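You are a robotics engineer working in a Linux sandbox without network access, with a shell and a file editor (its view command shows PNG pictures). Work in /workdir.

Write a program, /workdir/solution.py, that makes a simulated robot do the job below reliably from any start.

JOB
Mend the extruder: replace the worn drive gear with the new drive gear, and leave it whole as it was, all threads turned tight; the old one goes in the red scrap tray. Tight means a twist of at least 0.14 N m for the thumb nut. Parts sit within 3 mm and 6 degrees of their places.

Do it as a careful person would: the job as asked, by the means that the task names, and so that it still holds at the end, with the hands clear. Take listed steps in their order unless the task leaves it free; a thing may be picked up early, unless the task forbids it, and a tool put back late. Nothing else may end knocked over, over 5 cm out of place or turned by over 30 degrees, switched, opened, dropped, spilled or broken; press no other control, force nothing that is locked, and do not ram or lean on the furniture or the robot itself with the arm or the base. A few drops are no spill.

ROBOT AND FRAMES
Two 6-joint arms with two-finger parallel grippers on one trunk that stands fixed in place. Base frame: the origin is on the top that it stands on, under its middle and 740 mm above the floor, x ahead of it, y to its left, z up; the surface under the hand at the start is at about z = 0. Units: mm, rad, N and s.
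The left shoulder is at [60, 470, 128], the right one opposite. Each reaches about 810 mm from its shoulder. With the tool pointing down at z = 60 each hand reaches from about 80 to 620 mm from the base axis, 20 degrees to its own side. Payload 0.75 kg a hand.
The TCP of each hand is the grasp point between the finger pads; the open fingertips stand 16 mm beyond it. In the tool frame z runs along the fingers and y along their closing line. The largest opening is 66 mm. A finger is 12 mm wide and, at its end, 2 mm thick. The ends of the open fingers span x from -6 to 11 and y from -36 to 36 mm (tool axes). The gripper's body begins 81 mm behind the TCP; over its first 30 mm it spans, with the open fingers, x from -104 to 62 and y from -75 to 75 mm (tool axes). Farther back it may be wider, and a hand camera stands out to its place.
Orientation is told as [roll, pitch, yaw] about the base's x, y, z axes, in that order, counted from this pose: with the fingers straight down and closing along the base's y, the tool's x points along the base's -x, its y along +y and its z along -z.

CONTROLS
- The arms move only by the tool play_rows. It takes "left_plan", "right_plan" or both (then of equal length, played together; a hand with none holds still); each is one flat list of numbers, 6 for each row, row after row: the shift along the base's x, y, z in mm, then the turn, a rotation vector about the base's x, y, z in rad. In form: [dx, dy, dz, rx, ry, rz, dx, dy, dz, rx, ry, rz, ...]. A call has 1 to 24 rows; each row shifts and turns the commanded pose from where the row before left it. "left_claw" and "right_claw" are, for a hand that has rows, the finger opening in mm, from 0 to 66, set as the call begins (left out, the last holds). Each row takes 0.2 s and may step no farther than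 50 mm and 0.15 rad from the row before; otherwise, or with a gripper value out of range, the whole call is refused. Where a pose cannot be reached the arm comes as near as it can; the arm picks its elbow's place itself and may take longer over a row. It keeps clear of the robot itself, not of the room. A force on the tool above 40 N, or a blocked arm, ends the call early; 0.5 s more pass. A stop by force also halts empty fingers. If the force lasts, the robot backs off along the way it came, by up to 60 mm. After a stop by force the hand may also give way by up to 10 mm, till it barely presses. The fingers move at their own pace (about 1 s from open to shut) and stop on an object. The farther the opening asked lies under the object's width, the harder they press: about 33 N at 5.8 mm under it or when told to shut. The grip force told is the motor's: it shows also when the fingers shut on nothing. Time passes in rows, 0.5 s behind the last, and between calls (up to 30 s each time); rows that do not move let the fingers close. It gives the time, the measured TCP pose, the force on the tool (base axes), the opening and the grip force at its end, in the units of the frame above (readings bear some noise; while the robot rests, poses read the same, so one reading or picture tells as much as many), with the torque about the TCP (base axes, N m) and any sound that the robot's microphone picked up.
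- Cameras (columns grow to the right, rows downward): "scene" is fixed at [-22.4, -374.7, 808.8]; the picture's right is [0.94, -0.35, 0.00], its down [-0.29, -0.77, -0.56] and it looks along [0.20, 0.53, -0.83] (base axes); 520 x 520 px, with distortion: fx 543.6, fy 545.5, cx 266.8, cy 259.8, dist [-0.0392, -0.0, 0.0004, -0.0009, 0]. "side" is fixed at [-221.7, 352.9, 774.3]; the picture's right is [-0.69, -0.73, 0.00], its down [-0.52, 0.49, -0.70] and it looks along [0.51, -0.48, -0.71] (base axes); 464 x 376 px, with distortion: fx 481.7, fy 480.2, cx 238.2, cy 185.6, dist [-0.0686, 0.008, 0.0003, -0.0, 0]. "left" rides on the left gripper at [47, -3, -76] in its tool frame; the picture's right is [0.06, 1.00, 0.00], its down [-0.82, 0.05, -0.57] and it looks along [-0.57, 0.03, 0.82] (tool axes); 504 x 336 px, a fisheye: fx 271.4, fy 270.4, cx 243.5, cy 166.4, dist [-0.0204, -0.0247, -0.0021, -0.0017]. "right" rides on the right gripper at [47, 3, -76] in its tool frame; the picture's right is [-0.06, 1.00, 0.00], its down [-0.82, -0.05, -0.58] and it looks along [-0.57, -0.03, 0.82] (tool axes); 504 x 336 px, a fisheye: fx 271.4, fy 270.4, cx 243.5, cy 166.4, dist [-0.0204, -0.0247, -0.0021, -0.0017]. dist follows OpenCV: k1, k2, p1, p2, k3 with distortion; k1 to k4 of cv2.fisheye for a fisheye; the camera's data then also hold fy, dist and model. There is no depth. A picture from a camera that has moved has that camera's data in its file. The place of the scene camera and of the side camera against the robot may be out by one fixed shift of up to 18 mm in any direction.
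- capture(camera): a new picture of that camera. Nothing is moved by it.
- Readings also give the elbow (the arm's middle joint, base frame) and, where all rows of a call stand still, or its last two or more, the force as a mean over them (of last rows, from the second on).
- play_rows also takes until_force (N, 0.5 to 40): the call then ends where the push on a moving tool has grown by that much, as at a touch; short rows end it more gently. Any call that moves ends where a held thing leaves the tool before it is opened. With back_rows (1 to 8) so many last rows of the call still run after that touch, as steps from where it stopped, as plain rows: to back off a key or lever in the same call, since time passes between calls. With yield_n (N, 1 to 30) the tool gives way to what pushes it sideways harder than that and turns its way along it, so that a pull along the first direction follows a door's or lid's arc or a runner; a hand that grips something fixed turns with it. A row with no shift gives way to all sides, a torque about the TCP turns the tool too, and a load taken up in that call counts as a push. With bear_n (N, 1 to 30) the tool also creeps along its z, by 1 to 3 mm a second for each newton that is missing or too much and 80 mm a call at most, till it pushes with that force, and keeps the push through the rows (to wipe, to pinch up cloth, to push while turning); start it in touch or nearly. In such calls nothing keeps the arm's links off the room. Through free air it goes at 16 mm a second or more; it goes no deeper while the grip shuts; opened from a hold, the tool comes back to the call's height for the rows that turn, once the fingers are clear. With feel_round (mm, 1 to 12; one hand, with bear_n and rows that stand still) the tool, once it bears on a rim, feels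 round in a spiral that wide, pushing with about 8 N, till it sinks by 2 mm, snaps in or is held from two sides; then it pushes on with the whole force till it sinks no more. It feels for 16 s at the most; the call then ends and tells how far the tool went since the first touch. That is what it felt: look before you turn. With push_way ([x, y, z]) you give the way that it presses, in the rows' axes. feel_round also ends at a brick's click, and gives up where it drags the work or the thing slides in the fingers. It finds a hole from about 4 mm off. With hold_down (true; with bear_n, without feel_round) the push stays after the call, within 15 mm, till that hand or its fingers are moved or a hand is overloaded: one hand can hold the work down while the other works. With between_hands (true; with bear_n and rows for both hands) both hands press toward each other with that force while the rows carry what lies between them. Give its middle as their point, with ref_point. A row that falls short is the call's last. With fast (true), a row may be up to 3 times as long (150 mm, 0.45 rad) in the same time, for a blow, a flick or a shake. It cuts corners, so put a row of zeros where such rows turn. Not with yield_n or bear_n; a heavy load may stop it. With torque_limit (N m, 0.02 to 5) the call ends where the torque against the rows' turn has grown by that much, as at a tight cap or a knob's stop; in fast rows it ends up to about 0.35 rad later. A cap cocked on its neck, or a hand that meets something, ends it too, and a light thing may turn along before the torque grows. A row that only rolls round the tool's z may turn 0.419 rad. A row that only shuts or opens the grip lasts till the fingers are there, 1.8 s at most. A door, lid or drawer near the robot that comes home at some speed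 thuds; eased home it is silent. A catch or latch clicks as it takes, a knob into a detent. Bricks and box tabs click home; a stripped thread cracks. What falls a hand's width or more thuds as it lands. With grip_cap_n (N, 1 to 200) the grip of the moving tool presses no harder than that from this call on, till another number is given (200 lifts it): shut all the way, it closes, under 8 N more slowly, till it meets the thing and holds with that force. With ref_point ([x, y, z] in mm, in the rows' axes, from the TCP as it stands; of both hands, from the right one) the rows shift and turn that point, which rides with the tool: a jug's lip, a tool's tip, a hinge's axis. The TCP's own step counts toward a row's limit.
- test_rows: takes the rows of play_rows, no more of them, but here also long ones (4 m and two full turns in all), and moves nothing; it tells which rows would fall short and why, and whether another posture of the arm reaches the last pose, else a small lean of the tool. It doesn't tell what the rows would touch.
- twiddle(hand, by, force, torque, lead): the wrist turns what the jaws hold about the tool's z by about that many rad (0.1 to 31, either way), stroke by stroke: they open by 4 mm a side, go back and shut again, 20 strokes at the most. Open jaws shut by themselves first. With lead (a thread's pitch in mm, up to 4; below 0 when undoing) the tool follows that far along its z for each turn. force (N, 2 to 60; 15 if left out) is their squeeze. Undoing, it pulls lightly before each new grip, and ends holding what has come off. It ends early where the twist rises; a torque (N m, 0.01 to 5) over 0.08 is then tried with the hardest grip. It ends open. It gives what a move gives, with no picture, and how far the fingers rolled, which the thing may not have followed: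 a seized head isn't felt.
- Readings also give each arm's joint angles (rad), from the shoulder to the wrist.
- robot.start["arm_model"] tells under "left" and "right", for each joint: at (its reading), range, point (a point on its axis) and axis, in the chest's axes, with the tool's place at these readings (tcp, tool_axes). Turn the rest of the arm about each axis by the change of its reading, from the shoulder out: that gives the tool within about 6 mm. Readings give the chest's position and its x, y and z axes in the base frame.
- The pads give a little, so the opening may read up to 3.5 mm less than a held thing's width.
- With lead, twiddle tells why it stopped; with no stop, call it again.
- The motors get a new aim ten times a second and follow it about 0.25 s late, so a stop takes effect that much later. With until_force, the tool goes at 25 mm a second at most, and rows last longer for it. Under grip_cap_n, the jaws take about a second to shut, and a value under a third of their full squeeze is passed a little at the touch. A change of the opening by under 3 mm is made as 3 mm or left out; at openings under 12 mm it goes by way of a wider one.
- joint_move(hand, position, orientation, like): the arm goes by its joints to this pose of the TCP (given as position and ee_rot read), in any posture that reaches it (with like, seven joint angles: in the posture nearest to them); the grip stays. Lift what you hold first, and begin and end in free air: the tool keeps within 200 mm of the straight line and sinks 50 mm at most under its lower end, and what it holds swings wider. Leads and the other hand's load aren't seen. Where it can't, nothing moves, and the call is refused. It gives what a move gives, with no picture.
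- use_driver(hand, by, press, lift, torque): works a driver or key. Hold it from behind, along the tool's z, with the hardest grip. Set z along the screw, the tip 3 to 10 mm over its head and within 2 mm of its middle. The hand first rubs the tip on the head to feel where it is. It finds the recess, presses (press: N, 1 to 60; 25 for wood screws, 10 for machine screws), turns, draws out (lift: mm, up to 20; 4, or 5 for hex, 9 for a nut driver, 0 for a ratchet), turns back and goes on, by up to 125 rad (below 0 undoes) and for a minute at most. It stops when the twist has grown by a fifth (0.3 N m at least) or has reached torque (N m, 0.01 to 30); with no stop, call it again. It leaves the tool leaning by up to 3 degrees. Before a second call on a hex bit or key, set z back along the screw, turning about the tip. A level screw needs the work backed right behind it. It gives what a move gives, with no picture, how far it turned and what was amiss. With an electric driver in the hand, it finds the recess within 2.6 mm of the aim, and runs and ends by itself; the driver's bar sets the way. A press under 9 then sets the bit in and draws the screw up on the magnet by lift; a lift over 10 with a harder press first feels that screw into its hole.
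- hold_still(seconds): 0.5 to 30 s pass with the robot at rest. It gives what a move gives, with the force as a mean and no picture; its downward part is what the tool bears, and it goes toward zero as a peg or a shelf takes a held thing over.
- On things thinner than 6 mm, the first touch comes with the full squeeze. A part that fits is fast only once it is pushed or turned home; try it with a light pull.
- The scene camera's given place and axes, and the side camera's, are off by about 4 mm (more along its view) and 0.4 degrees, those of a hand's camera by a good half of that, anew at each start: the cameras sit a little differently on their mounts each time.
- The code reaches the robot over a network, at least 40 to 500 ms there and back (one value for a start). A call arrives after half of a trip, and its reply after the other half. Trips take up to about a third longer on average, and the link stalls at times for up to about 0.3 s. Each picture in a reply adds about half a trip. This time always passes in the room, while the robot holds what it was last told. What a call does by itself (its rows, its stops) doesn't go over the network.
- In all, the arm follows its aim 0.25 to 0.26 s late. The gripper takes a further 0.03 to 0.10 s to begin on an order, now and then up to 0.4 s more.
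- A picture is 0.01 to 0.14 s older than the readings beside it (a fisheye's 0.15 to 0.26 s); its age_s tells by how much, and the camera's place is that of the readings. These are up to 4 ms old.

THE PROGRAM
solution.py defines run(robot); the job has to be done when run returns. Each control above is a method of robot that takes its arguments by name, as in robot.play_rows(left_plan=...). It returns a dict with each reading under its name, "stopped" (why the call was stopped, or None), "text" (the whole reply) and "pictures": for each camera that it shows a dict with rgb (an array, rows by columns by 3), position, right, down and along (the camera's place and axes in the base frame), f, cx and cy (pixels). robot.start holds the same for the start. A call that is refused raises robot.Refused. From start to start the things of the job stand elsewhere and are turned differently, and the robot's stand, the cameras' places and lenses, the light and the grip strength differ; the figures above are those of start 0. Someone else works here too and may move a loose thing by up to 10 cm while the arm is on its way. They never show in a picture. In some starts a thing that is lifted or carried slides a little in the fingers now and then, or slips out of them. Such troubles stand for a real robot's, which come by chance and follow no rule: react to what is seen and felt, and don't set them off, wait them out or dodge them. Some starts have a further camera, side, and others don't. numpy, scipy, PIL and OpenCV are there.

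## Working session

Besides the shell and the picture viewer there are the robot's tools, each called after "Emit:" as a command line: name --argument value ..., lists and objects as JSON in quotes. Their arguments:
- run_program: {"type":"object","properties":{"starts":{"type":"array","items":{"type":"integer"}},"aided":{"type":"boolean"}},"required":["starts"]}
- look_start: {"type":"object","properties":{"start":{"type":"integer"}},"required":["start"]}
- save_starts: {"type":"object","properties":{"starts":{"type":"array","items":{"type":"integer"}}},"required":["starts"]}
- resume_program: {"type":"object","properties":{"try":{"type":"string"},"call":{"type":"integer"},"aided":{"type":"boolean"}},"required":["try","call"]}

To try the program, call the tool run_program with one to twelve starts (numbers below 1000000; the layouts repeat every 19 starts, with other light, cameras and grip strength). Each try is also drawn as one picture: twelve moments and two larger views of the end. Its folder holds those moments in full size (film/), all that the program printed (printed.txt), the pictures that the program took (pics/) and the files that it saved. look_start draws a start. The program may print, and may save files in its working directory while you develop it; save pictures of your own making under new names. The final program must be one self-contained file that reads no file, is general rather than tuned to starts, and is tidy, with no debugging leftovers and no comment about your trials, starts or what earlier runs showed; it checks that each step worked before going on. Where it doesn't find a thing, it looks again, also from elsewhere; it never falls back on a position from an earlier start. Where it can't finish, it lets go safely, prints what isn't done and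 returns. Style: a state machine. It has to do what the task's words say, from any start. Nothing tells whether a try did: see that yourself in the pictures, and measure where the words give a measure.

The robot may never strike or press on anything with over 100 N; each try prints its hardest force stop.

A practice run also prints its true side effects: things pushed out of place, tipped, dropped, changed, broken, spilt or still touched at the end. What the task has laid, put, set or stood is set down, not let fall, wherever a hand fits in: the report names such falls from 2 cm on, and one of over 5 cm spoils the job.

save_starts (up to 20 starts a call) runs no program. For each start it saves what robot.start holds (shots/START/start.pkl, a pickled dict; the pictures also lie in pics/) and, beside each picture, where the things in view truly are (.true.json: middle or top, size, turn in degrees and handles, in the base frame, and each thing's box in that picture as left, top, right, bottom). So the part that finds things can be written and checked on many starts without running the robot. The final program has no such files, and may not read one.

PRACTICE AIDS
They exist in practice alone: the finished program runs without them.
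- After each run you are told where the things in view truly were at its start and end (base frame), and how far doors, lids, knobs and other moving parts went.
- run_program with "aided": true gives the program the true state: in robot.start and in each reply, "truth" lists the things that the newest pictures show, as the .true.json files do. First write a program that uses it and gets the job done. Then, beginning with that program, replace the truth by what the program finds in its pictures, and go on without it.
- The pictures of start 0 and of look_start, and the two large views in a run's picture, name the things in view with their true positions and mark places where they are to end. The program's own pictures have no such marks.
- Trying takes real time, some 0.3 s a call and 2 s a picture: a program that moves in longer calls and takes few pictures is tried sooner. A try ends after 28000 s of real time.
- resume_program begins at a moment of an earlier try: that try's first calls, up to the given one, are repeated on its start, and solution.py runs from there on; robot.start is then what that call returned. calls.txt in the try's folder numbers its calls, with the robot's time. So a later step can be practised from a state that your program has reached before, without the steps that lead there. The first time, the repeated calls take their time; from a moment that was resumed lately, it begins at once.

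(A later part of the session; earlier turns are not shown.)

```bash
cd /workdir; cat src/p40_bench.py
```

```text
# ---------------------------------------------------------------- the bench

class Part:
    """A part of the extruder. `where` is "fitted", "started" (a nut that is not tight), "askew" (on its post,
    but not as it should be), "held", "loose", "lost" or "scrapped". `pose` is in the tool's frame while it is
    held, else in the base frame. On its post it lies `offset` off its seat, in the extruder's axes."""

    KINDS = {  # colour, width, height, height of the grip's middle, square
        "nut": ("orange", 21.1, 14.1, 9.5, False), "fan": ("black", 49.8, 11, 6.5, True),
        "spacer": ("white", 12, 11, 6.5, False), "sink": ("white", 50.1, 12, 7, True),
        "worn": ("black", 15.5, 18, 13.2, False), "gear": ("gold", 15.5, 18, 13.2, False)}

    def __init__(self, name, kind, seat, twist=0.0, where="fitted"):
        self.name, self.kind, self.shape = name, kind, SHAPES[kind]
        self.colour, self.width, self.height, self.hold, self.square = self.KINDS[kind]
        self.radius = self.width / 2 * (np.sqrt(2) if self.square else 1)
        self.middle = np.array([0, 0, self.height / 2])
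        self.pad = np.array([0.0 if kind == "nut" else 2.5, 0, 11])
        self.on_shaft = kind in ("gear", "worn")
        self.post_tip = SHAFT_TIP if self.on_shaft else STUD_TIP
        self.span = self.width
        self.seat = pose(seat, yaw_turn(twist))
        self.where, self.pose, self.hand, self.in_doubt = where, None, None, False
        self.offset, self.not_at, self.tried = np.zeros(3), [], []

    @property
    def opening(self):
        return min(66.0, self.span + 15)

    def is_on_post(self):
        return self.where in ("fitted", "started", "askew")

    def centre(self):
        return place(self.pose, self.middle)

    def take(self, hand, T):
        """Notes that the hand has gripped the part at pose T; the pads square it up between them."""
        local = inverse(hand.tool()) @ T
        middle, rotation, closing = place(local, self.middle) * (1, 0, 1), local[:3, :3], np.array([0, 1.0, 0])
        if self.square or self.span != self.width:
            face = max(np.r_[rotation.T, -rotation.T], key=lambda normal: normal[1])
            rotation = turn(np.cross(face, closing)) @ rotation
        else:
            axis = unit(rotation[:, 2] * (1, 0, 1))
            rotation = np.c_[closing, np.cross(axis, closing), axis]
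        self.where, self.hand, self.pose = "held", hand, pose(middle, rotation) @ pose(-self.middle)

    def is_between(self, hand):
        return self.span - 4.5 < hand.opening < self.span + 2

    def grips(self, T):
        """The yaws of the tool at which the fingers can close on the part at pose T, each with the span between them."""
        if not self.square and abs(T[2, 2]) > 0.7:
            return [(yaw, self.width) for yaw in np.arange(24) * 15 * DEG]
        faces = T[:3, :2].T if self.square else [np.cross(UP, T[:3, 2])]
        faces = [(face, self.width) for face in faces] + [(T[:3, 2], self.height)]
        return [(np.arctan2(face[1], face[0]) + side * np.pi / 2, span)
                for face, span in faces if abs(face[2]) < 0.5 for side in (1, -1)]

    def flipped(self, T):
        return T @ pose(self.middle, turn((np.pi, 0, 0))) @ pose(-self.middle)

    def lacking(self, T):
        """How many quarter turns the part, at pose T, is from standing as it has to."""
        return 0 if self.kind == "worn" else int(round(np.arccos(np.clip(T[2, 2], -1, 1)) / (np.pi / 2)))

    def found_at(self, T):
        """Notes the part as loose at pose T. Of the turns that have the same outline, it keeps that nearest
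        to its last; which of them is true stays in doubt until the part has been seen from near."""
        if self.pose is not None:
            last = self.pose[:3, :3]
            if self.kind != "nut" and T[:3, 2] @ last[:, 2] < 0:
                T = self.flipped(T)
            between = T[:3, :3].T @ last
            spin = np.arctan2(between[1, 0] - between[0, 1], between[0, 0] + between[1, 1])
            T = T @ pose(rotation=yaw_turn(spin - self.square * wrap(spin, np.pi / 2)))
        self.where, self.pose, self.in_doubt = "loose", T, self.kind not in ("spacer", "worn")

    def lose(self):
        """Notes that the part is to be sought elsewhere than at its pose."""
        self.where = "lost"
        self.not_at.append(self.centre())

    def grasp(self, T, rotation):
        """The tool's pose, turned as given, with its pads on the part at pose T."""
        centre, heights = place(T, self.middle), self.heights(T)
        if T[2, 2] > 0.7:
            centre[2] = heights.min() + self.hold
        else:
            centre += T[:3, 2] * (1, 1, 0) * (abs(T[:3, 2] @ rotation[:, 1]) < 0.7) * min(3.0, self.hold + 1 - self.middle[2])
            centre[2] = max(centre[2] + 1, heights.max() - 12)
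        tool = pose(centre, rotation) @ pose(-self.pad)
        return raised(tool, max(0.0, heights.min() + 2.2 - place(tool, BLADE)[:, 2].min()))

    def heights(self, T):
        return place(T, self.shape.edges(np.zeros(3))[:, :3])[:, 2]

    def resting(self, point, rotation, floor=0.0):
        """The pose, turned as given, in which the part rests on the floor with its middle over the point."""
        T = pose((point[0], point[1], 0), rotation) @ pose(-self.middle)
        return raised(T, floor - self.heights(T).min())

    def ways_to_lie(self):
        """Turns that between them come near the outline of every way in which the part can rest."""
        flat = [yaw_turn(yaw) for yaw in np.arange(4 if self.square else 1) * np.pi / 8]
        flat += [turn((np.pi, 0, 0))] * (self.kind == "nut")
        yaws = np.arange(16 if self.kind == "nut" else 8) * np.pi / 8
        return flat + [yaw_turn(yaw) @ turn((np.pi / 2, 0, 0)) for yaw in yaws]


def leaning(yaw, lean):
    """The tool's turn; a lean above 0 lowers the side that bears the camera."""
    return yaw_turn(yaw) @ turn((0, -lean, 0)) @ TOOL_DOWN


def upright_lean(in_tool):
    """The lean of the tool at which a part, turned as given in the tool's frame, stands upright."""
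    return np.arctan2(-in_tool[0, 2], -in_tool[2, 2])


def resting_lean(in_tool):
    """The lean at which to set a held part down, and the quarter turns that it then lacks to stand upright."""
    if abs(in_tool[1, 2]) > 0.7:
        return wrap(np.arctan2(-in_tool[0, 0], -in_tool[2, 0]), np.pi / 2), 1
    for quarters in (0, 1, -1, 2):
        lean = wrap(upright_lean(in_tool) - quarters * np.pi / 2)
        if LEANS[0] - 8 * DEG < lean < LEANS[1] + 8 * DEG:
            return np.clip(lean, *LEANS), abs(quarters)


def extruder_signs(view, camera):
    """Where a picture shows the fan's hub with the nuts beside it, and at which yaw of the extruder."""
    hub = TopView.mean(TopView(view, camera, 86).of(view.colours["teal"]), 8)
    nuts = TopView.mean(TopView(view, camera, 97).of(view.colours["orange"]), 8)
    yaws = np.arange(-np.pi / 2, np.pi / 2, 7.5 * DEG)
    pairs = np.array([sum(np.roll(nuts, np.round(-(yaw_turn(yaw)[:2, :2] @ stud) / TopView.CELL).astype(int), (0, 1))
                          for stud in STUDS) for yaw in yaws])
    return hub * pairs.max(axis=0) / 2, yaws[pairs.argmax(axis=0)]


def find_tray(view, camera):
    """The pose of the red tray in a picture, or None."""
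    top = TopView(view, camera, 22)
    red = top.of(view.colours["red"]) > 0.5
    labels, count = ndimage.label(ndimage.binary_closing(red, iterations=2) | (~top.seen & (TopView.mean(red, 16) > 0.05)))
    for label in range(1, count + 1):
        points = TopView.GRID[(labels == label) & red]
        if len(points) * TopView.CELL ** 2 > 4500:
            centre, sides, angle = cv2.minAreaRect(points.astype(np.float32))
            if 88 < max(sides) < 118 and 68 < min(sides) < 96:
                return pose((*centre, 0), yaw_turn(angle * DEG + (sides[1] > sides[0]) * np.pi / 2))
    return None


def fit_loose(view, camera, part, T, covers, reach, yaw=6.0):
    """Fits a part that rests near pose T; gives its pose and how well that agrees, from 0 to 1."""
    prior = doubt((4, 4, 1.5), (1, 1, yaw), camera[:3, :3].T)
    fit = fit_shape(view, part.shape, inverse(camera) @ T, prior, reach, covers, part.middle)
    found = camera @ fit.seen
    spin = turn_of(found[:3, :3] @ T[:3, :3].T)[2] if part.square or abs(T[2, 2]) < 0.7 else 0.0
    level = pose(place(found, part.middle), yaw_turn(spin) @ T[:3, :3]) @ pose(-part.middle)
    return level, fit.agreement * min(1.0, fit.count / 25)


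def colour_share(view, seen, part):
    """How much of the part's colour the picture has within its outline."""
    points = 0.7 * part.shape.edges(np.zeros(3))[::3, :3] + 0.3 * part.middle
    return np.minimum(view.sample(view.colours[part.colour], view.project(place(seen, points))[None]), 1).mean()


def face_signs(view, seen, part):
    """Reads the end face of a part that is turned to the camera. Gives whether the pose takes it for the top,
    how much it looks like the top (above 1: it does), and whether its fins run crosswise; None if it shows badly."""
    top = seen[:3, 2] @ place(seen, part.middle) < 0
    face = (seen if top else part.flipped(seen)) @ pose((0, 0, part.height))
    if unit(face[:3, 3]) @ face[:3, 2] > -0.6 or np.linalg.norm(face[:3, 3]) > 150:
        return None

    def colours(x, y):
        points = place(face, np.stack(np.broadcast_arrays(x, y, 0.0), axis=-1))
        pixels = view.project(points.reshape(-1, 3)).reshape(points.shape[:2] + (2,))
        return np.log(view.sample(view.rgb, pixels) + 20)

    angles = np.linspace(0, 2 * np.pi, 208, endpoint=False)

    def rings(*radii):
        return colours(np.outer(radii, np.cos(angles)), np.outer(radii, np.sin(angles)))

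    if part.kind == "fan":  # a teal hub
        return top, np.median(rings(2, 4, 6) @ (-1, 1, 0)) / 0.25, False
    if part.kind == "nut":  # no collar
        steps = np.abs(np.diff(rings(3.8, 4.4, 5, 5.6, 6.2, 6.8).mean(axis=2), 2, axis=0)).max(axis=0)
        return top, 0.13 / np.percentile(steps, 80), False
    if part.kind == "sink":  # fins
        span = np.arange(-12, 12, 0.5)
        light = colours(span[:, None], span).mean(axis=2)
        ripples = [np.abs(np.fft.rfft(np.diff(light.mean(axis=axis))))[6:9].max() for axis in (1, 0)]
        return top, max(ripples) / 0.3, ripples[1] > ripples[0]
    rim = rings(7.1, 7.35, 7.6, 7.85, 8.1).mean(axis=0)  # teeth
    rim -= ndimage.gaussian_filter1d(rim, 4, axis=0, mode="wrap")
    power = (np.abs(np.fft.rfft(np.tanh(rim / (2 * rim.std(axis=0))), axis=0)) ** 2).sum(axis=1)
    return top, power[GEAR_TEETH - 1:GEAR_TEETH + 2].max() / power[GEAR_TEETH + np.r_[-9:-3, 4:10]].mean() / 3.6, False


def likely_spots(view, camera, part, floor, allowed):
    """Points of the allowed cells at which a picture shows something like the part, on the bench with open ground round it."""
    top = TopView(view, camera, floor + 0.6 * part.height)
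    bare = view.bare()
    likeness = np.minimum(view.colours[part.colour] * (2 if part.kind == "sink" else 1), 1)
    image = top.of((1 - bare) * likeness)
    score = TopView.mean(image, 0.45 * part.width)
    if floor == 0:
        score -= TopView.mean(image, part.radius + 14, part.radius + 5)
        ground = top.of(np.maximum(bare, view.colours["red"]))
        ring = [TopView.mean(cells, part.radius + 20, part.radius + 8) for cells in (ground, top.seen)]
        score *= ramp(ring[0] / (ring[1] + 0.05), 0.1, 0.85)
    return TopView.peaks(score * allowed, 0.12, 3)


class Bench:
    """What is known of the bench top: where it is bare, and what stands on it."""

    def __init__(self, gauge, parts):
        self.gauge, self.parts = gauge, parts
        self.tray, self.tray_seen_from = None, np.inf
        self.bare_votes, self.votes = np.zeros((2,) + TopView.GRID.shape[:2])
        self.fixtures = np.zeros(TopView.GRID.shape[:2], bool)

    def mask_extruder(self, view, camera):
        seen = inverse(camera) @ self.gauge.site()
        for limits in EXTRUDER_ROOM.box_array:
            view.mask(place(seen, filled([(x, y, z) for x in limits[0] for y in limits[1] for z in limits[2]])), 2)

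    def take_in(self, view, camera):
        """Adds what a picture shows of the bare mat; steep and recent views count most."""
        self.mask_extruder(view, camera)
        top = TopView(view, camera, 0)
        weight = top.seen * top.steepness ** 6
        self.bare_votes += weight * (top.of(view.bare()) - 0.5 * self.bare_votes)
        self.votes += weight * (1 - 0.5 * self.votes)

    def bare(self):
        return self.bare_votes > 0.62 * self.votes

    def unknown(self):
        """The cells that are neither bare nor taken by a thing whose shape is known."""
        known = self.over_tray(TopView.GRID, 20) | TopView.round(self.gauge.state[:2], 80) | TopView.round(np.zeros(2), 90)
        for part in self.loose_parts():
            known = known | TopView.round(part.centre(), part.radius + 14)
        return ~self.bare() & ~known

    def backdrop(self):
        """Heights for the big things behind the work, which count as leaning back like the leaflet; else -50."""
        big = TopView.mean(self.fixtures & (TopView.GRID[..., 0] > 260), 20) > 0.75
        behind = np.logical_or.accumulate(TopView.mean(big, 17) > 0.01, axis=0)
        return np.where(behind, np.minimum(20 + 2.3 * TopView.CELL * np.cumsum(behind, axis=0), 280), -50)

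    def note_tray(self, view, camera, anyway=False):
        """Takes the tray's pose from a picture that shows it, unless it has been seen from nearer."""
        found = find_tray(view, camera)
        if found is not None:
            distance = np.linalg.norm(camera[:3, 3] - found[:3, 3])
            if anyway or self.tray is None or distance < self.tray_seen_from:
                self.tray, self.tray_seen_from = found, distance
                self.fixtures &= ~self.over_tray(TopView.GRID, 20)
        return found is not None

    def loose_parts(self, but=None):
        return [part for part in self.parts if part.where in ("loose", "scrapped") and part is not but]

    def over_tray(self, points, margin=0.0):
        if self.tray is None:
            return np.zeros(np.shape(points)[:-1], bool)
        local = (np.asarray(points)[..., :2] - self.tray[:2, 3]) @ self.tray[:2, :2]
        return np.all(np.abs(local) < np.array([50, 40]) + margin, axis=-1)

    def deck(self):
        """The height of the extruder's top face as it now stands."""
        return max([PLATE_TOP] + [part.seat[2, 3] + part.height for part in self.parts if part.square and part.is_on_post()])

    def cover(self, camera, but=None):
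        return self.assembly(but), inverse(camera) @ self.gauge.site()

    def assembly(self, but=None):
        shape = FRAME
        for part in self.parts:
            if part.is_on_post() and part is not but:
                shape = shape + part.shape.shifted(*(part.seat[:3, 3] + part.offset))
        return shape

    def free_room(self):
        """For each cell, how far off the nearest thing is."""
        taken = ~self.bare() | self.over_tray(TopView.GRID, 5) | TopView.round(np.zeros(2), 90)
        for part in self.loose_parts():
            taken = taken | TopView.round(part.centre(), part.radius)
        return ndimage.distance_transform_edt(~taken) * TopView.CELL

    def gap_gauge(self, part):
        """A function that tells how much room the gripper has in a pose and at an opening, the part aside.
        Things that are known only as not being the mat count as being higher the wider they are."""
        site = self.gauge.site()
        solids = [(TRUNK, np.eye(4)), (self.assembly() + STUD_ROOM, inverse(site))]
        solids += [(other.shape, inverse(other.pose)) for other in self.loose_parts(part)]
        solids += [(TRAY, inverse(self.tray))] if self.tray is not None else []
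        unknown = self.unknown()
        heights = np.where(unknown, 2 + 1.3 * TopView.CELL * ndimage.distance_transform_edt(unknown), -50)
        heights = np.maximum(heights, self.backdrop())

        def gap(T, opening):
            gaps = []
            for points, spare in ((place(T, both_fingers(opening)), 0), (place(T, GRIPPER_BODY), 2)):
                gaps += [shape.distance(place(back, points)) - spare for shape, back in solids]
                gaps.append((points[:, 2] - heights[TopView.cells(points)]).min() - spare + 5)
            return min(gaps)

        return gap

    def spot(self, view, camera, covers, part, on_deck=False):
        """Seeks a loose part in a picture, on the bench or on top of the extruder; gives its pose and how well that agrees."""
        site, deck = self.gauge.site(), self.deck()
        if on_deck:
            allowed = TopView.round(site[:2, 3], 36)
        else:
            self.mask_extruder(view, camera)
            allowed = TopView.round(np.array([200, 0]), 420) & ~TopView.round(np.zeros(2), 45) & (self.backdrop() < 50)
        taken = [(other.centre(), other.radius + 3) for other in self.loose_parts(part)] + [(point, 12) for point in part.not_at]
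        taken += [(place(site, other.seat[:3, 3]), other.radius) for other in self.parts
                  if on_deck and other.is_on_post() and other.seat[2, 3] >= deck]
        for point, radius in taken:
            allowed &= ~TopView.round(point, radius)
        found = [(None, 0.0)]
        for point in likely_spots(view, camera, part, deck * on_deck, allowed):
            floor = deck if on_deck else TRAY_FLOOR * self.over_tray(point)
            for rotation in part.ways_to_lie():
                T, agreement = fit_loose(view, camera, part, part.resting(point, rotation, floor),
                                         covers + [self.cover(camera)], 12 if part.square else 5, yaw=12)
                centre = place(T, part.middle)
                has_room = self.assembly().distance(place(inverse(site), [centre])) > 0.3 * min(part.width, part.height)
                if has_room and allowed[TopView.cells(centre)]:
                    found.append((T, agreement * ramp(colour_share(view, inverse(camera) @ T, part), 0.08, 0.25)))
        return max(found, key=lambda fit: fit[1])
```

```bash
cd /workdir; sed -n 1,400p src/p50_job.py
```

```text
# ---------------------------------------------------------------- the job

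Grasp = namedtuple("Grasp", "cost hand tool span opening part_pose lacking")


class Job:
    """The state machine. Each state is a method that does one step, checks it and gives the next state."""

    TRAVEL_HEIGHT = 138.0
    PITCH, THREAD = 0.7, 4.2
    TWIST, LEAST_TWIST = 0.21, 0.16
    SURE = 0.65
    MOST_TROUBLES, MOST_STEPS = 20, 300

    def __init__(self, robot):
        self.robot, self.gauge = robot, Gauge()
        self.hands = [Hand(robot, side, self.gauge) for side in ("left", "right")]
        self.worker, self.busy = None, None
        self.worn = Part("worn gear", "worn", (0, 0, 31), twist=28 * DEG)
        self.gear = Part("new gear", "gear", (0, 0, 31), twist=28 * DEG, where="lost")
        self.stack = ([Part("heat sink", "sink", (0, 0, 52))]
                      + [Part("spacer", "spacer", (x, y, 64)) for x, y in STUDS]
                      + [Part("fan", "fan", (0, 0, 75))]
                      + [Part("thumb nut", "nut", (x, y, 86)) for x, y in STUDS])
        self.bench = Bench(self.gauge, [self.worn, self.gear] + self.stack)
        self.part, self.troubles, self.surveyed = None, [], False
        self.wrist_frictions = []

    def run(self):
        state = self.prepare
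        for _ in range(self.MOST_STEPS):
            try:
                state = state()
            except (Trouble, self.robot.Refused) as trouble:
                self.troubles.append(str(trouble))
                state = self.recover
            if state is None:
                return
            if len(self.troubles) >= self.MOST_TROUBLES:
                break
        self.give_up()

    # -- states that get to know the bench

    def prepare(self):
        for hand in self.hands:
            hand.get_in_step()
            for x in (0, -40, 30):
                hand.move(pose((x, 0, 0)) @ hand.home, opening=66)
                if hand.find_mount():
                    break
            else:
                raise Trouble("the %s camera does not show its fingers" % hand.side)
        return self.locate

    def locate(self):
        """Finds the extruder."""
        total, best, yaws = np.zeros((3,) + TopView.GRID.shape[:2])
        for x, y in ((0, 0), (-60, 120), (30, 200)):
            views = [View(self.robot.capture(camera=name)["pictures"][name])
                     for name in ("scene", "side") if name in self.robot.start["pictures"]]
            for hand in self.hands:
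                self.travel(hand, pose((x, -hand.sign * y, 0)) @ hand.home)
                views.append(hand.look())
            for view in views:
                score, yaw = extruder_signs(view, view.told)
                total += ndimage.maximum_filter(score, 17) ** 2
                yaws, best = np.where(score > best, yaw, yaws), np.maximum(best, score)
            for point in TopView.peaks(cv2.GaussianBlur(total, (0, 0), 4), 0.02, 2):
                near = best * TopView.round(point, 25)
                self.gauge.state[:3] = np.r_[point, yaws.flat[near.argmax()]]
                if self.confirm_site(self.nearer_hand()):
                    self.worker = self.busy
                    return self.survey
        raise Trouble("the extruder is not to be seen")

    def survey(self):
        """Maps the bench, looks out for the tray and the new gear, and picks the arm for the work."""
        helper = next(hand for hand in self.hands if hand is not self.worker)
        views = []
        for hand in (self.worker, helper):
            if hand is helper and not self.calibrate(helper):
                raise Trouble("the %s camera does not make out the extruder" % helper.side)
            for view in self.sweep(hand, 210):
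                self.bench.note_tray(view, hand.camera())
                views.append((view, hand.camera(), hand.finger_covers()))
        self.bench.fixtures = self.bench.unknown()
        found, agreement = max((self.bench.spot(*view, self.gear) for view in views), key=lambda fit: fit[1])
        if agreement > self.SURE:
            self.gear.found_at(found)
        self.worker, self.surveyed = self.nearer_hand(), True
        return self.choose

    def choose(self):
        """Picks the step that brings the first open item forward."""
        if not self.open_items():
            return self.inspect
        goal, part = self.open_items()[0]
        self.part = part
        if part.where == "lost":
            return self.search
        if part.where == "started" and goal == "fit":
            return self.screw_on
        if part.is_on_post():
            return self.unscrew if part.kind == "nut" else self.lift_off
        if goal == "scrap" and self.bench.tray is None and part.where == "loose":
            return self.search_tray
        if part.where == "loose":
            return self.pick_up
        if goal == "scrap" and self.tray_place(part.hand) is not None:
            return self.scrap
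        if goal == "fit" and part.hand is self.worker and self.is_held_well(part):
            return self.fit
        return self.set_down

    def search(self):
        """Looks for a part that is not where it was thought to be: first near there, then all over."""
        part = self.part
        near = part.centre() if part.pose is not None else None
        off_post = np.linalg.norm((near - self.seat_of(part)[:3, 3])[:2]) if near is not None else np.inf
        if off_post < 65 and self.search_extruder(part):
            return self.choose
        for hand, view in self.search_views(near):
            found, agreement = self.bench.spot(view, hand.camera(), hand.finger_covers(), part)
            if agreement > self.SURE:
                part.found_at(found)
                return self.choose
        part.not_at = []
        if off_post < 25:
            part.where = "askew"
        raise Trouble("the %s is not to be seen" % part.name)

    def search_tray(self):
        for hand, view in self.search_views(None):
            if self.bench.note_tray(view, hand.camera()):
                return self.choose
        raise Trouble("the scrap tray is not to be seen")

    # -- states that move parts

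    def unscrew(self):
        hand, nut = self.worker, self.part
        low, high = self.reach_for_nut(nut)
        for stroke in range(30):
            self.grip_nut(nut, high)
            if stroke > 0 or nut.offset[2] < self.THREAD:
                nut.where = "started"
                self.turn_nut(nut, low)
            before = hand.tool()
            if hand.feel(raised(before, 9), 3, 4.5):
                return self.draw_off(self.seat_of(nut), before)
            hand.move(before, free=False)
            self.let_go_of_nut(nut)
        raise Trouble("a thumb nut does not come off")

    def lift_off(self):
        hand, part = self.worker, self.part
        part.span = part.width
        opening = part.width + 9 if part.on_shaft else part.opening
        rotation = self.handy_seat(part, inverse(part.grasp(np.eye(4), leaning(-np.pi / 2, 0))), True)[:3, :3]

        def grasp():
            return part.grasp(self.seat_of(part), self.gauge.site()[:3, :3] @ rotation @ leaning(-np.pi / 2, 0))

        self.travel(hand, raised(grasp(), self.TRAVEL_HEIGHT - 10 - grasp()[2, 3]), opening)
        self.sight(hand)
        hand.move(raised(grasp(), 16), pace=8)
        self.sight(hand)
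        hand.settle(raised(grasp(), 14), across=1.0, along=3)
        if not hand.feel(grasp(), 5, 4):
            raise Trouble("the fingers do not get down beside the " + part.name)
        hand.settle(grasp())
        self.grip_on(hand, part, self.seat_of(part))
        return self.draw_off(self.seat_of(part), hand.tool())

    def pick_up(self):
        part = self.part
        way = self.best_grasp(part, part.pose)
        if way is None:
            part.lose()
            raise Trouble("there is no way to grasp the " + part.name)
        hand, rotation, part.pose, part.span = way.hand, way.tool[:3, :3], way.part_pose, way.span
        part.tried.append(rotation)
        self.travel(hand, way.tool @ pose((0, 0, -100)), part.opening)
        signs = []
        for back in (40, 12, None):
            before, view = part.pose, hand.look()
            if not self.find_again(hand, part, view):
                return self.choose
            signs.append(face_signs(view, inverse(hand.camera()) @ part.pose, part))
            spin = turn_of(part.pose[:3, :3] @ before[:3, :3].T)
            rotation = turn(spin) @ rotation
            if back is not None:
                hand.move(part.grasp(part.pose, rotation) @ pose((0, 0, -back)), pace=back / 3)
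        self.check_side(part, [sign for sign in signs if sign is not None])
        grasp = part.grasp(part.pose, rotation)
        if way.opening < part.opening:
            hand.grip(way.opening)
        hand.settle(grasp @ pose((0, 0, -9)), across=1.0, along=3)
        if not hand.feel(grasp, 5, 4, grasp[:3, 2]):
            raise Trouble("the fingers do not get down beside the " + part.name)
        hand.settle(grasp, across=1.0, along=1.0, tries=3)
        self.grip_on(hand, part, part.pose)
        part.take(hand, part.pose)
        if not hand.feel(raised(hand.tool(), 25), 9, 7):
            raise Trouble("the %s sticks" % part.name)
        self.check_hold(part)
        part.tried = []
        return self.choose

    def set_down(self):
        part = self.part
        hand = part.hand
        target = self.parking_place(part)
        self.travel(hand, raised(target, 100))
        self.bench.take_in(self.look_past(hand, part), hand.camera())
        if self.bench.free_room()[TopView.cells(place(target @ part.pose, part.middle))] < part.radius + 4:
            return self.set_down
        self.let_down(part, target, 0.0)
        return self.choose

    def scrap(self):
        part = self.part
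        hand = part.hand
        for _ in range(4):
            target = self.tray_place(hand)
            if target is None:
                return self.choose
            self.travel(hand, raised(target, 115))
            before = self.bench.tray
            if not any(self.bench.note_tray(hand.look(), hand.camera(), True) for _ in self.standpoints(hand)):
                self.bench.tray = None
                return self.choose
            if np.linalg.norm(self.bench.tray[:2, 3] - before[:2, 3]) < 12:
                break
        self.let_down(part, self.tray_place(hand), TRAY_FLOOR)
        self.find_again(hand, part, hand.look())
        self.note_if_scrapped()
        return self.choose

    def fit(self):
        """Threads the held part on its post or posts and guides it down to its seat."""
        hand, part = self.worker, self.part
        seat = self.handy_seat(part, part.pose, not part.square)
        tip = part.post_tip - seat[2, 3]

        def over_seat(height):
            return self.gauge.site() @ raised(seat, height) @ inverse(part.pose)

        def height():
            return -hand.miss(over_seat(0))[2]

        self.travel(hand, over_seat(STUD_TIP + 16 - seat[2, 3]))
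        self.sight(hand, part)
        if part.on_shaft:
            hand.settle(over_seat(STUD_TIP + 10 - seat[2, 3]), across=1.5, along=4)
            hand.move(over_seat(tip + 14), pace=8)
            self.sight(hand, part)
        hand.move(over_seat(tip + 5), pace=4)
        self.sight(hand, part)
        if not self.is_held_well(part):
            hand.move(over_seat(STUD_TIP + 16 - seat[2, 3]), pace=8)
            return self.choose
        hand.settle(over_seat(tip + 3), across=0.5)
        hand.feel(over_seat(tip - 8), 2.2, 3)
        if height() > tip - (5.5 if part.on_shaft else 2.5):
            hand.seek_hole()
        if height() > tip - 2.5 or np.hypot(*hand.miss(over_seat(0))[:2]) > 5:
            raise Trouble("the %s does not go on" % part.name)
        if part.kind == "nut":
            part.where, part.offset = "started", UP * self.THREAD
            return self.screw_on
        hand.feel(over_seat(-6), 3, 3.5)
        hand.relax()
        self.sight(hand, part)
        if height() > (9.5 if part.on_shaft else 2.5) or np.hypot(*hand.miss(over_seat(0))[:2]) > 4:
            raise Trouble("the %s does not go all the way down" % part.name)
        hand.grip(part.width + 9 if part.on_shaft else part.opening)
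        part.where = "askew"
        hand.lift(30)
        return self.check_seat

    def screw_on(self):
        hand, nut = self.worker, self.part
        held = nut.is_between(hand)
        low, high = self.stroke_range(nut) if held else self.reach_for_nut(nut)
        wanted = self.TWIST
        for stroke in range(30):
            if stroke > 0 or not held:
                self.grip_nut(nut, low)
            hand.move(raised(hand.tool(), -1), free=False)
            self.turn_nut(nut, high, pace=0.3, torque_limit=0.12)
            twist = self.tighten(high, wanted) if hand.stopped else 0.0
            self.let_go_of_nut(nut)
            if twist > wanted:
                nut.where, nut.offset = "askew", np.zeros(3)
                hand.lift(22)
                return self.check_seat
            if twist > 0.12:
                wanted = max(self.LEAST_TWIST, wanted - 0.015)
        nut.where = "askew"
        raise Trouble("a thumb nut does not get tight")

    # -- states that end a step or the job

    def check_seat(self):
        part = self.part
        self.worker.get_in_step()
        if not self.is_seated(part):
            raise Trouble("the %s does not sit in its place" % part.name)
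        part.where = "fitted"
        return self.choose

    def inspect(self):
        """A last look at the whole extruder."""
        self.travel(self.worker, pose((0, -self.worker.sign * 60, -40)) @ self.viewpoint(self.worker), 66)
        for part in self.stack[-3:]:
            if not self.is_seated(part):
                part.where = "askew"
                raise Trouble("the %s does not sit in its place" % part.name)
        return self.finish

    def finish(self):
        for hand in self.hands:
            self.travel(hand, hand.home)
        print("The new gear is fitted, the extruder is whole and tight, and the worn gear lies in the tray.")

    def recover(self):
        """Lets go of what is fixed, gets into free air, and finds out what the hands still hold."""
        for hand in self.hands if self.busy is None else [self.busy]:
            hand.bias, hand.stickiness = np.zeros((2, 6))
            hand.relax()
            hand.in_step = False
            part = self.held_by(hand)
            if part is not None and not part.is_between(hand):
                self.note_slip(part)
            elif part is not None and hand.tool()[2, 3] < self.TRAVEL_HEIGHT - 12:
                if not hand.feel(raised(hand.tool(), 12), 4, 7):
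                    hand.relax()
                    self.note_slip(part)
                    part.lose()
            if self.held_by(hand) is None and self.part is not None:
                hand.grip(np.clip(self.part.span + 7, hand.opening, 66))
            if hand.tool()[2, 3] < self.TRAVEL_HEIGHT - 5:
                hand.lift(self.TRAVEL_HEIGHT - hand.tool()[2, 3])
            hand.get_in_step()
        self.note_if_scrapped()
        if self.worker is None:
            return self.prepare
        return self.choose if self.surveyed else self.survey

    def give_up(self):
        """Sets down what is held, draws the hands back, and tells what is left."""
        for step in (self.recover, self.set_down, lambda: self.travel(self.busy, self.busy.home)):
            try:
                if step != self.set_down or self.held_by(self.busy) is not None:
                    step()
            except (Trouble, self.robot.Refused):
                pass
        items = ["%s the %s" % (goal, part.name) for goal, part in self.open_items()] or ["the last check"]
        print("Not done: %s. Last trouble: %s." % (", ".join(items), (["too many steps"] + self.troubles)[-1]))

    # -- checks

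    def open_items(self):
        """What is still to be done, in order."""
        items = [("scrap", self.worn)] if self.worn.where != "scrapped" else []
        items += [("fit", part) for part in [self.gear] + self.stack if part.where != "fitted"]
        level = items[0][1].seat[2, 3] if items else np.inf
        return [("take off", part) for part in self.stack[::-1] if part.seat[2, 3] > level and part.where != "loose"] + items

    def held_by(self, hand):
        return next((part for part in self.bench.parts if part.where == "held" and part.hand is hand), None)

    @staticmethod
    def note_slip(part):
        part.where, part.pose, part.offset = "lost", part.hand.tool() @ part.pose, np.zeros(3)

    def note_if_scrapped(self):
        if self.worn.where == "loose" and self.bench.over_tray(self.worn.centre(), -7):
            self.worn.where = "scrapped"

    @staticmethod
    def is_held_well(part):
        """Whether the part stands upright enough in the fingers, and far enough out of them, to be fitted."""
        tips_over_foot = place(inverse(part.pose), BLADE[:2])[:, 2].min()
        return abs(upright_lean(part.pose)) < 7 * DEG and tips_over_foot > part.hold - 6.2

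    def check_hold(self, part, view=None):
        """Measures how the part lies in the fingers."""
        hand = part.hand
        if not part.is_between(hand):
            raise Trouble("the %s has slipped out of the fingers" % part.name)
        view, to_camera, covers = view or hand.look(), inverse(hand.mount), hand.finger_covers()
        axes, expected = to_camera[:3, :3], to_camera @ part.pose
        fit = fit_shape(view, part.shape, expected, doubt((1, 0.4, 0.6), (0.4, 1, 0.4), axes), 0, covers, part.middle)
        if fit.agreement < 0.7:
            slid = fit_shape(view, part.shape, expected, doubt((4, 0.5, 4), (0.5, 10, 0.5), axes), 14, covers, part.middle)
```

```bash
cd /workdir; sed -n 400,800p src/p50_job.py
```

```text
            slid = fit_shape(view, part.shape, expected, doubt((4, 0.5, 4), (0.5, 10, 0.5), axes), 14, covers, part.middle)
            fit = slid if slid.agreement > fit.agreement + 0.12 else fit
        if fit.agreement > 0.35:
            part.pose = hand.mount @ fit.seen

    def sight(self, hand, part=None):
        """Looks at the extruder to put the gauge right. The part, held or newly put on, is not relied on for it."""
        view, covers = hand.look(), hand.finger_covers()
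        if part is not None and part.where == "held":
            self.check_hold(part, view)
            covers.append((part.shape, inverse(hand.mount) @ part.pose))
        elif part is not None:
            covers.append((part.shape, inverse(hand.camera()) @ self.seat_of(part)))
        shape = self.bench.assembly(part)
        if hand.sight_extruder(view, shape, covers) or hand.sight_extruder(view, shape, covers, 25):
            return view
        if part is not None and part.where == "lost":
            return view
        raise Trouble("the extruder cannot be made out")

    def is_seated(self, part):
        """Measures how far a part on its post lies off its seat."""
        fits = []
        for _ in self.standpoints(self.worker):
            offset, agreement = self.fit_on_post(self.sight(self.worker, part), part, (0, 4, 8))
            seated = agreement > 0.2 and np.hypot(*offset[:2]) < 2.5 and offset[2] < 2.5
            fits.append((agreement + 0.15 * seated, seated, offset))
            if fits[-1][0] > 0.55:
                break
        _, seated, offset = max(fits, key=lambda fit: fit[0])
        part.offset = np.r_[np.clip(offset[:2], -1, 1) * part.square, 0 if seated else max(0, offset[2])]
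        return seated

    def fit_on_post(self, view, part, rises):
        """The offset from its seat at which a view shows the part on its post, and how well that agrees."""
        camera, site = self.worker.camera(), self.gauge.site()
        covers = self.worker.finger_covers() + [self.bench.cover(camera, part)]
        play = 1.0 if part.square else 0.5
        prior = doubt((play, play, 1.5 if part.square else 3), (0.5, 0.5, 2), camera[:3, :3].T)
        fits = [fit_shape(view, part.shape, inverse(camera) @ site @ raised(part.seat, rise), prior, 0, covers, part.middle)
                for rise in rises]
        fit = max(fits, key=lambda fit: fit.agreement + 0.1 * (fit is fits[0]))
        return (inverse(site) @ camera @ fit.seen)[:3, 3] - part.seat[:3, 3], fit.agreement * min(1.0, fit.count / 25)

    def find_again(self, hand, part, view):
        """Looks at a loose part. True if it lies about as thought; else its record is put right."""
        camera, covers, before = hand.camera(), hand.finger_covers(), part.pose
        found, agreement = fit_loose(view, camera, part, before, covers + [self.bench.cover(camera)], 16)
        if agreement < 0.75:
            other, better = self.bench.spot(view, camera, covers, part, part.heights(before).min() > PLATE_TOP - 5)
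            if better > max(agreement + 0.1, 0.6):
                part.found_at(other)
                return np.linalg.norm(difference(part.pose, before) / (8, 8, 8, 0.3, 0.3, 0.3)) < 1
        if agreement < 0.45:
            part.lose()
            return False
        part.pose = found
        return True

    @staticmethod
    def check_side(part, signs):
        """Tells from near views of its face whether a part that was found lies the way round that it is thought to."""
        if part.in_doubt and signs:
            looks_like_top = np.mean([likeness for _, likeness, _ in signs]) > 1
            taken_for_top, _, crosswise = signs[-1]
            if looks_like_top != taken_for_top:
                part.pose = part.flipped(part.pose)
                raise Trouble("the %s lies the other way up" % part.name)
            if looks_like_top and crosswise:
                part.pose = part.pose @ pose(rotation=yaw_turn(np.pi / 2))
                raise Trouble("the %s lies crosswise" % part.name)
            part.in_doubt = part.lacking(part.pose) > 0

    # -- ways of looking

    def viewpoint(self, hand):
        x, y = self.gauge.state[:2]
        return down((np.clip(x, 170, 260), y + hand.sign * 110, 200), hand.yaw)

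    def calibrate(self, hand, reach=45):
        """Lets a hand whose errors are not yet known find the extruder, from afar and then from nearer."""
        self.travel(hand, self.viewpoint(hand))
        shape = self.bench.assembly()
        if not hand.sight_extruder(hand.look(), shape, hand.finger_covers(), reach, 0.55):
            return False
        self.travel(hand, pose((0, -hand.sign * 50, -30)) @ self.viewpoint(hand))
        return hand.sight_extruder(hand.look(), shape, hand.finger_covers(), 20, 0.55)

    def confirm_site(self, hand):
        """Checks the guess at the extruder's place, and tells its front from its back."""
        if not self.calibrate(hand):
            return False
        view, shape, agreements = hand.look(), self.bench.assembly(), []
        for yaw in (0, np.pi):
            seen = inverse(hand.camera()) @ self.gauge.site() @ pose(rotation=yaw_turn(yaw))
            agreements.append(fit_shape(view, shape, seen, doubt(1, 0.5, np.eye(3)), 0, hand.finger_covers()).agreement)
        self.gauge.state[2] += np.pi * (agreements[1] > agreements[0] + 0.03)
        return True

    def sweep(self, hand, x):
        for y in (20, 125, 230, 335):
            target = down((x, hand.sign * y, 200), hand.yaw)
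            if hand.reaches(target):
                self.travel(hand, target)
                view = hand.look()
                self.bench.take_in(view, hand.camera())
                yield view

    @staticmethod
    def standpoints(hand):
        """Halts where the hand is, and then a little farther back to either side."""
        start = hand.tool()
        yield
        for step in ((25, 0, -20), (-25, 0, -20)):
            if hand.reaches(start @ pose(step)):
                hand.move(start @ pose((0, 0, step[2])), start @ pose(step))
                yield

    def search_extruder(self, part):
        """Looks whether a lost part has gone on its post, or lies on top of the extruder or beside it."""
        hand, site = self.worker, self.gauge.site()
        for yaw in (0, 0.8, -0.8):
            self.travel(hand, down((*site[:2, 3], self.TRAVEL_HEIGHT), hand.yaw + yaw) @ pose((20, 0, 0)), 66)
            view = self.sight(hand, part)
            offset, on_post = self.fit_on_post(view, part, np.arange(0, part.post_tip - part.seat[2, 3] + 2, 3.5))
            found, agreement = max((self.bench.spot(view, hand.camera(), hand.finger_covers(), part, on_deck)
                                    for on_deck in (True, False)), key=lambda fit: fit[1])
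            if on_post > max(0.55, agreement - 0.15):
                part.where, part.offset = "askew", offset
                return True
            if agreement > self.SURE:
                part.found_at(found)
                return True
        return False

    def search_views(self, near):
        hands = sorted(self.hands, key=lambda hand: hand is not self.busy)
        if near is not None:
            hand = hands[0]
            for aside, yaw in ((0, 0), (70, 0), (0, 0.7), (0, -0.7)):
                target = down((np.clip(near[0], 165, 290), near[1] + hand.sign * aside, 170), hand.yaw + yaw)
                if hand.reaches(target):
                    self.travel(hand, target, 66)
                    yield hand, hand.look()
        for x in (210, 290, 150):
            for hand in hands:
                self.travel(hand, hand.home, 66)
                for view in self.sweep(hand, x):
                    yield hand, view

    def look_past(self, hand, part):
        view = hand.look()
        self.check_hold(part, view)
        view.mask(place(inverse(hand.mount) @ part.pose, part.shape.edges(np.zeros(3))[:, :3]), 6)
        return view

    # -- choices of poses

    def nearer_hand(self):
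        return min(self.hands, key=lambda hand: np.linalg.norm(hand.chain.shoulder[:2] - self.gauge.state[:2]))

    def seat_of(self, part):
        return self.gauge.site() @ pose(part.offset) @ part.seat

    def handy_seat(self, part, in_tool, any_way):
        """The part's seat, or that turned half round if the worker reaches it better so."""
        options = [part.seat, part.seat @ pose(rotation=yaw_turn(np.pi))]
        tools = [self.gauge.site() @ seat @ inverse(in_tool) for seat in options]
        turned = [self.worker.awkwardness(tool) for tool in tools]
        return options[int(turned[0] > (turned[1] if any_way else 2.0))]

    def best_grasp(self, part, T):
        """The way to take a part at pose T with the most room and the fewest regrasps, or None."""
        gap, options = self.bench.gap_gauge(part), []
        for T in (T, part.flipped(T)) if part.kind == "spacer" else (T,):
            for lean in np.r_[np.array([0, -5, 5, -13, 13, -24, 24]) * DEG, LEANS]:
                for yaw, span in part.grips(T):
                    tool = part.grasp(T, leaning(yaw, lean))
                    lacking = part.lacking(T) and resting_lean(tool[:3, :3].T @ T[:3, :3])[1]
                    for play in (15, 7):
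                        opening = min(66.0, span + play)
                        room = min(gap(tool @ pose((0, 0, -back)), opening) for back in (0, 50, 100))
                        if room > 2:
                            break
                    cost = 4 * max(0, 8 - room) + 25 * abs(lean) + 2 * (lean > 0) + 70 * lacking + 15 - play + 10 * (span != part.width)
                    cost += 6 * sum(np.linalg.norm(turn_of(tool[:3, :3] @ tried.T)) < 0.2 for tried in part.tried)
                    options += [Grasp(cost + 2 * hand.awkwardness(tool) + 9 * (not self.can_finish(hand, part)) + 40 * (room < 0.5),
                                      hand, tool, span, opening, T, lacking) for hand in self.hands if room > -1]
        for grasp in sorted(options, key=lambda option: option.cost):
            ends = [grasp.tool, grasp.tool @ pose((0, 0, -100))]
            if grasp.hand.reaches(*ends, *[self.aloft(end) for end in ends]):
                return grasp
        return None

    def aloft(self, T):
        return raised(T, max(0.0, self.TRAVEL_HEIGHT - T[2, 3]))

    def can_finish(self, hand, part):
        if part is not self.worn:
            return hand is self.worker
        nearer = self.bench.tray[:3, 3] + 12 * unit(hand.chain.shoulder - self.bench.tray[:3, 3])
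        return hand.reaches(down((*nearer[:2], 145), hand.yaw))

    def parking_place(self, part):
        """The tool's pose that sets the held part on a free spot, within reach of the hand that is to go on with it."""
        hand = part.hand
        taker = min(self.hands, key=lambda other: (part.kind == "worn" and self.bench.tray is not None
                                                   and not self.can_finish(other, part), other is not self.worker))
        (lean, lacking), room, gap = resting_lean(part.pose), self.bench.free_room(), self.bench.gap_gauge(part)
        lacking *= part.kind != "worn"
        wanted = np.array([200, hand.sign * 210 * (taker is hand)])
        spots = TopView.GRID[::6, ::6].reshape(-1, 2)
        spots = spots[(spots[:, 0] > 100) & (spots[:, 0] < 330) & (np.abs(spots[:, 1]) < 335)]
        spots = spots[np.argsort(np.linalg.norm(spots - wanted, axis=1))]
        for spare, least_gap in ((30, 10), (16, 6), (8, 3)):
            for spot in spots[room[TopView.cells(spots)] > part.radius + spare][::3 if lacking else 1]:
                if not taker.reaches(down((*spot, self.TRAVEL_HEIGHT), taker.yaw)):
                    continue
                for yaw in (0, 0.8, -0.8, 1.6, -1.6) if abs(lean) > 10 * DEG or lacking else (0,):
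                    target = self.standing(part, spot, leaning(hand.yaw + yaw, lean), 0.0)
                    if gap(target, part.opening) > least_gap and hand.reaches(target, raised(target, 125)):
                        if not lacking or self.can_right(part, target @ part.pose):
                            return target
        raise Trouble("there is no free spot for the " + part.name)

    def can_right(self, part, T):
        way = self.best_grasp(part, T)
        return way is not None and way.lacking < part.lacking(T)

    @staticmethod
    def standing(part, spot, rotation, floor):
        """The tool's pose, turned as given, at which the held part touches the floor at the spot."""
        return part.resting(spot, rotation @ part.pose[:3, :3], floor) @ inverse(part.pose)

    def tray_place(self, hand):
        """The tool's pose that stands the worn gear in the tray, or None if this hand cannot."""
        tray, part = self.bench.tray, self.worn
        if tray is None:
            return None
        gap, lean = self.bench.gap_gauge(part), resting_lean(part.pose)[0]
        for spot in place(tray, [(0, 0, 0), (24, 0, 0), (-24, 0, 0), (0, 14, 0), (0, -14, 0)]):
            targets = [self.standing(part, spot, leaning(hand.yaw + yaw, lean), TRAY_FLOOR) for yaw in np.arange(-5, 6) * 0.35]
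            for target in sorted(targets, key=lambda T: hand.awkwardness(T) - min(gap(T, part.opening), 14) / 3):
                if gap(target, part.opening) > 5 and hand.reaches(target, raised(target, 120)):
                    return target
        return None

    def stroke_range(self, nut):
        """The widest span of the wrist's angle over a nut in which the gripper keeps clear of the trunk."""
        hand = self.worker
        middle = nut.grasp(self.seat_of(nut), leaning(hand.yaw, 0))
        own = hand.angles_for(middle)[5] * hand.chain.spin
        angles = np.linspace(-hand.ROLL_LIMIT, hand.ROLL_LIMIT, 56)
        clear = [TRUNK.distance(place(middle @ pose(rotation=yaw_turn(angle - own)), GRIPPER_BODY)) > 10 for angle in angles]
        labels, count = ndimage.label(clear)
        if count == 0:
            raise Trouble("there is no room to turn a thumb nut")
        span = angles[labels == 1 + np.bincount(labels)[1:].argmax()]
        return span[0], span[-1]

    # -- motions

    def travel(self, hand, target, opening=None):
        """Goes up, across and down to the target. The other hand makes way first."""
        if self.busy not in (None, hand):
            self.travel(self.busy, self.busy.home)
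        self.busy = hand
        start = hand.tool()
        way = difference(target, start)
        stops = []
        if np.hypot(*way[:2]) > 12 or np.linalg.norm(way[3:]) > 0.3:
            stops = [self.aloft(start), self.aloft(target)]
            near_trunk = [T for T in stops if np.hypot(*T[:2, 3]) < 160]
            if np.linalg.norm(way[3:]) > 0.3:
                stops[1:1] = [pose(np.r_[unit(T[:2, 3]) * 175, T[2, 3]], T[:3, :3]) for T in near_trunk]
            stops = [T for T in stops if min(np.linalg.norm(difference(T, end)[:3]) for end in (start, target)) > 2]
        hand.move(*stops, target, pace=30, opening=opening)

    def grip_on(self, hand, part, T):
        """Closes the fingers on the part, which should be at pose T."""
        hand.grip(0)
        if hand.opening < part.span - 4.5:
            part.where, part.pose = "lost", T
        if not part.is_between(hand):
            raise Trouble("the fingers did not close on the " + part.name)

    def draw_off(self, T, tool):
        """Draws the part, which lay at pose T when the tool was at `tool`, up off its post."""
        hand, part = self.worker, self.part
        part.take(hand, hand.tool() @ inverse(tool) @ T)
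        part.offset = np.zeros(3)
        if not hand.feel(raised(tool, part.post_tip + 6 - T[2, 3]), 6, 9):
            raise Trouble("the %s sticks" % part.name)
        hand.move(raised(tool, self.TRAVEL_HEIGHT - tool[2, 3]), pace=8)
        self.check_hold(part)
        return self.choose

    def let_down(self, part, target, floor):
        """Lowers the held part until it stands on the floor, lets go, and backs off."""
        hand, spot = part.hand, place(target @ part.pose, part.middle)
        hand.move(raised(target, 14), pace=15)
        self.check_hold(part)
        target = self.standing(part, spot, target[:3, :3], floor)
        hand.move(raised(target, 5), pace=4, free=False)
        if hand.feel(raised(target, -9), 1.5, 1.8):
            raise Trouble("the %s finds no footing" % part.name)
        if hand.miss(target)[2] < -6:
            self.bench.bare_votes[TopView.round(spot, part.radius)] = 0
            raise Trouble("something is in the way of the " + part.name)
        hand.relax()
        T = hand.tool() @ part.pose
        hand.grip(part.opening)
        upward = max(np.r_[T[:3, :3].T, -T[:3, :3].T], key=lambda axis: axis[2])
        level = turn(np.cross(upward, UP)) @ T[:3, :3]
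        part.where, part.pose = "loose", part.resting(place(T, part.middle), level, part.heights(T).min())
        hand.lift(35)

    def reach_for_nut(self, nut):
        """Brings the open fingers over a nut on its stud; gives the span in which the wrist may turn."""
        hand = self.worker
        self.travel(hand, raised(nut.grasp(self.seat_of(nut), leaning(hand.yaw, 0)), 28), nut.opening)
        self.sight(hand)
        hand.move(raised(nut.grasp(self.seat_of(nut), leaning(hand.yaw, 0)), 10), pace=6)
        return self.stroke_range(nut)

    def grip_nut(self, nut, angle):
        """Turns the open fingers back to the wrist's angle, centres them on the stud and grips the nut."""
        hand = self.worker
        hand.roll(angle - hand.wrist(), torque_limit=0.35)
        if hand.stopped:
            raise Trouble("the open fingers have met something")
        self.wrist_frictions.append(abs(hand.twist()))
        self.sight(hand)
        rotation = hand.tool()[:3, :3]
        hand.settle(nut.grasp(self.seat_of(nut), turn(np.cross(rotation[:, 2], -UP)) @ rotation), 1.0, 1.5, 4)
        self.grip_on(hand, nut, self.seat_of(nut))

    def turn_nut(self, nut, angle, **options):
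        hand, start = self.worker, self.worker.wrist()
        hand.roll(angle - start, **options)
        nut.offset[2] = np.clip(nut.offset[2] - self.PITCH * (hand.wrist() - start) / (2 * np.pi), 0, self.THREAD)

    def tighten(self, limit, wanted):
        """Turns the gripped nut on in short steps; gives the highest twist that two steps running have met."""
        hand, last, best = self.worker, 0.0, 0.0
        for _ in range(15):
            if best > wanted or hand.wrist() > limit:
                break
            hand.roll(0.07)
            twist = hand.twist() - np.mean(self.wrist_frictions)
            last, best = twist, max(best, min(last, twist))
        return best

    def let_go_of_nut(self, nut):
        self.worker.grip(nut.opening)
        self.worker.lift(8)


def run(robot):
    Job(robot).run()
```

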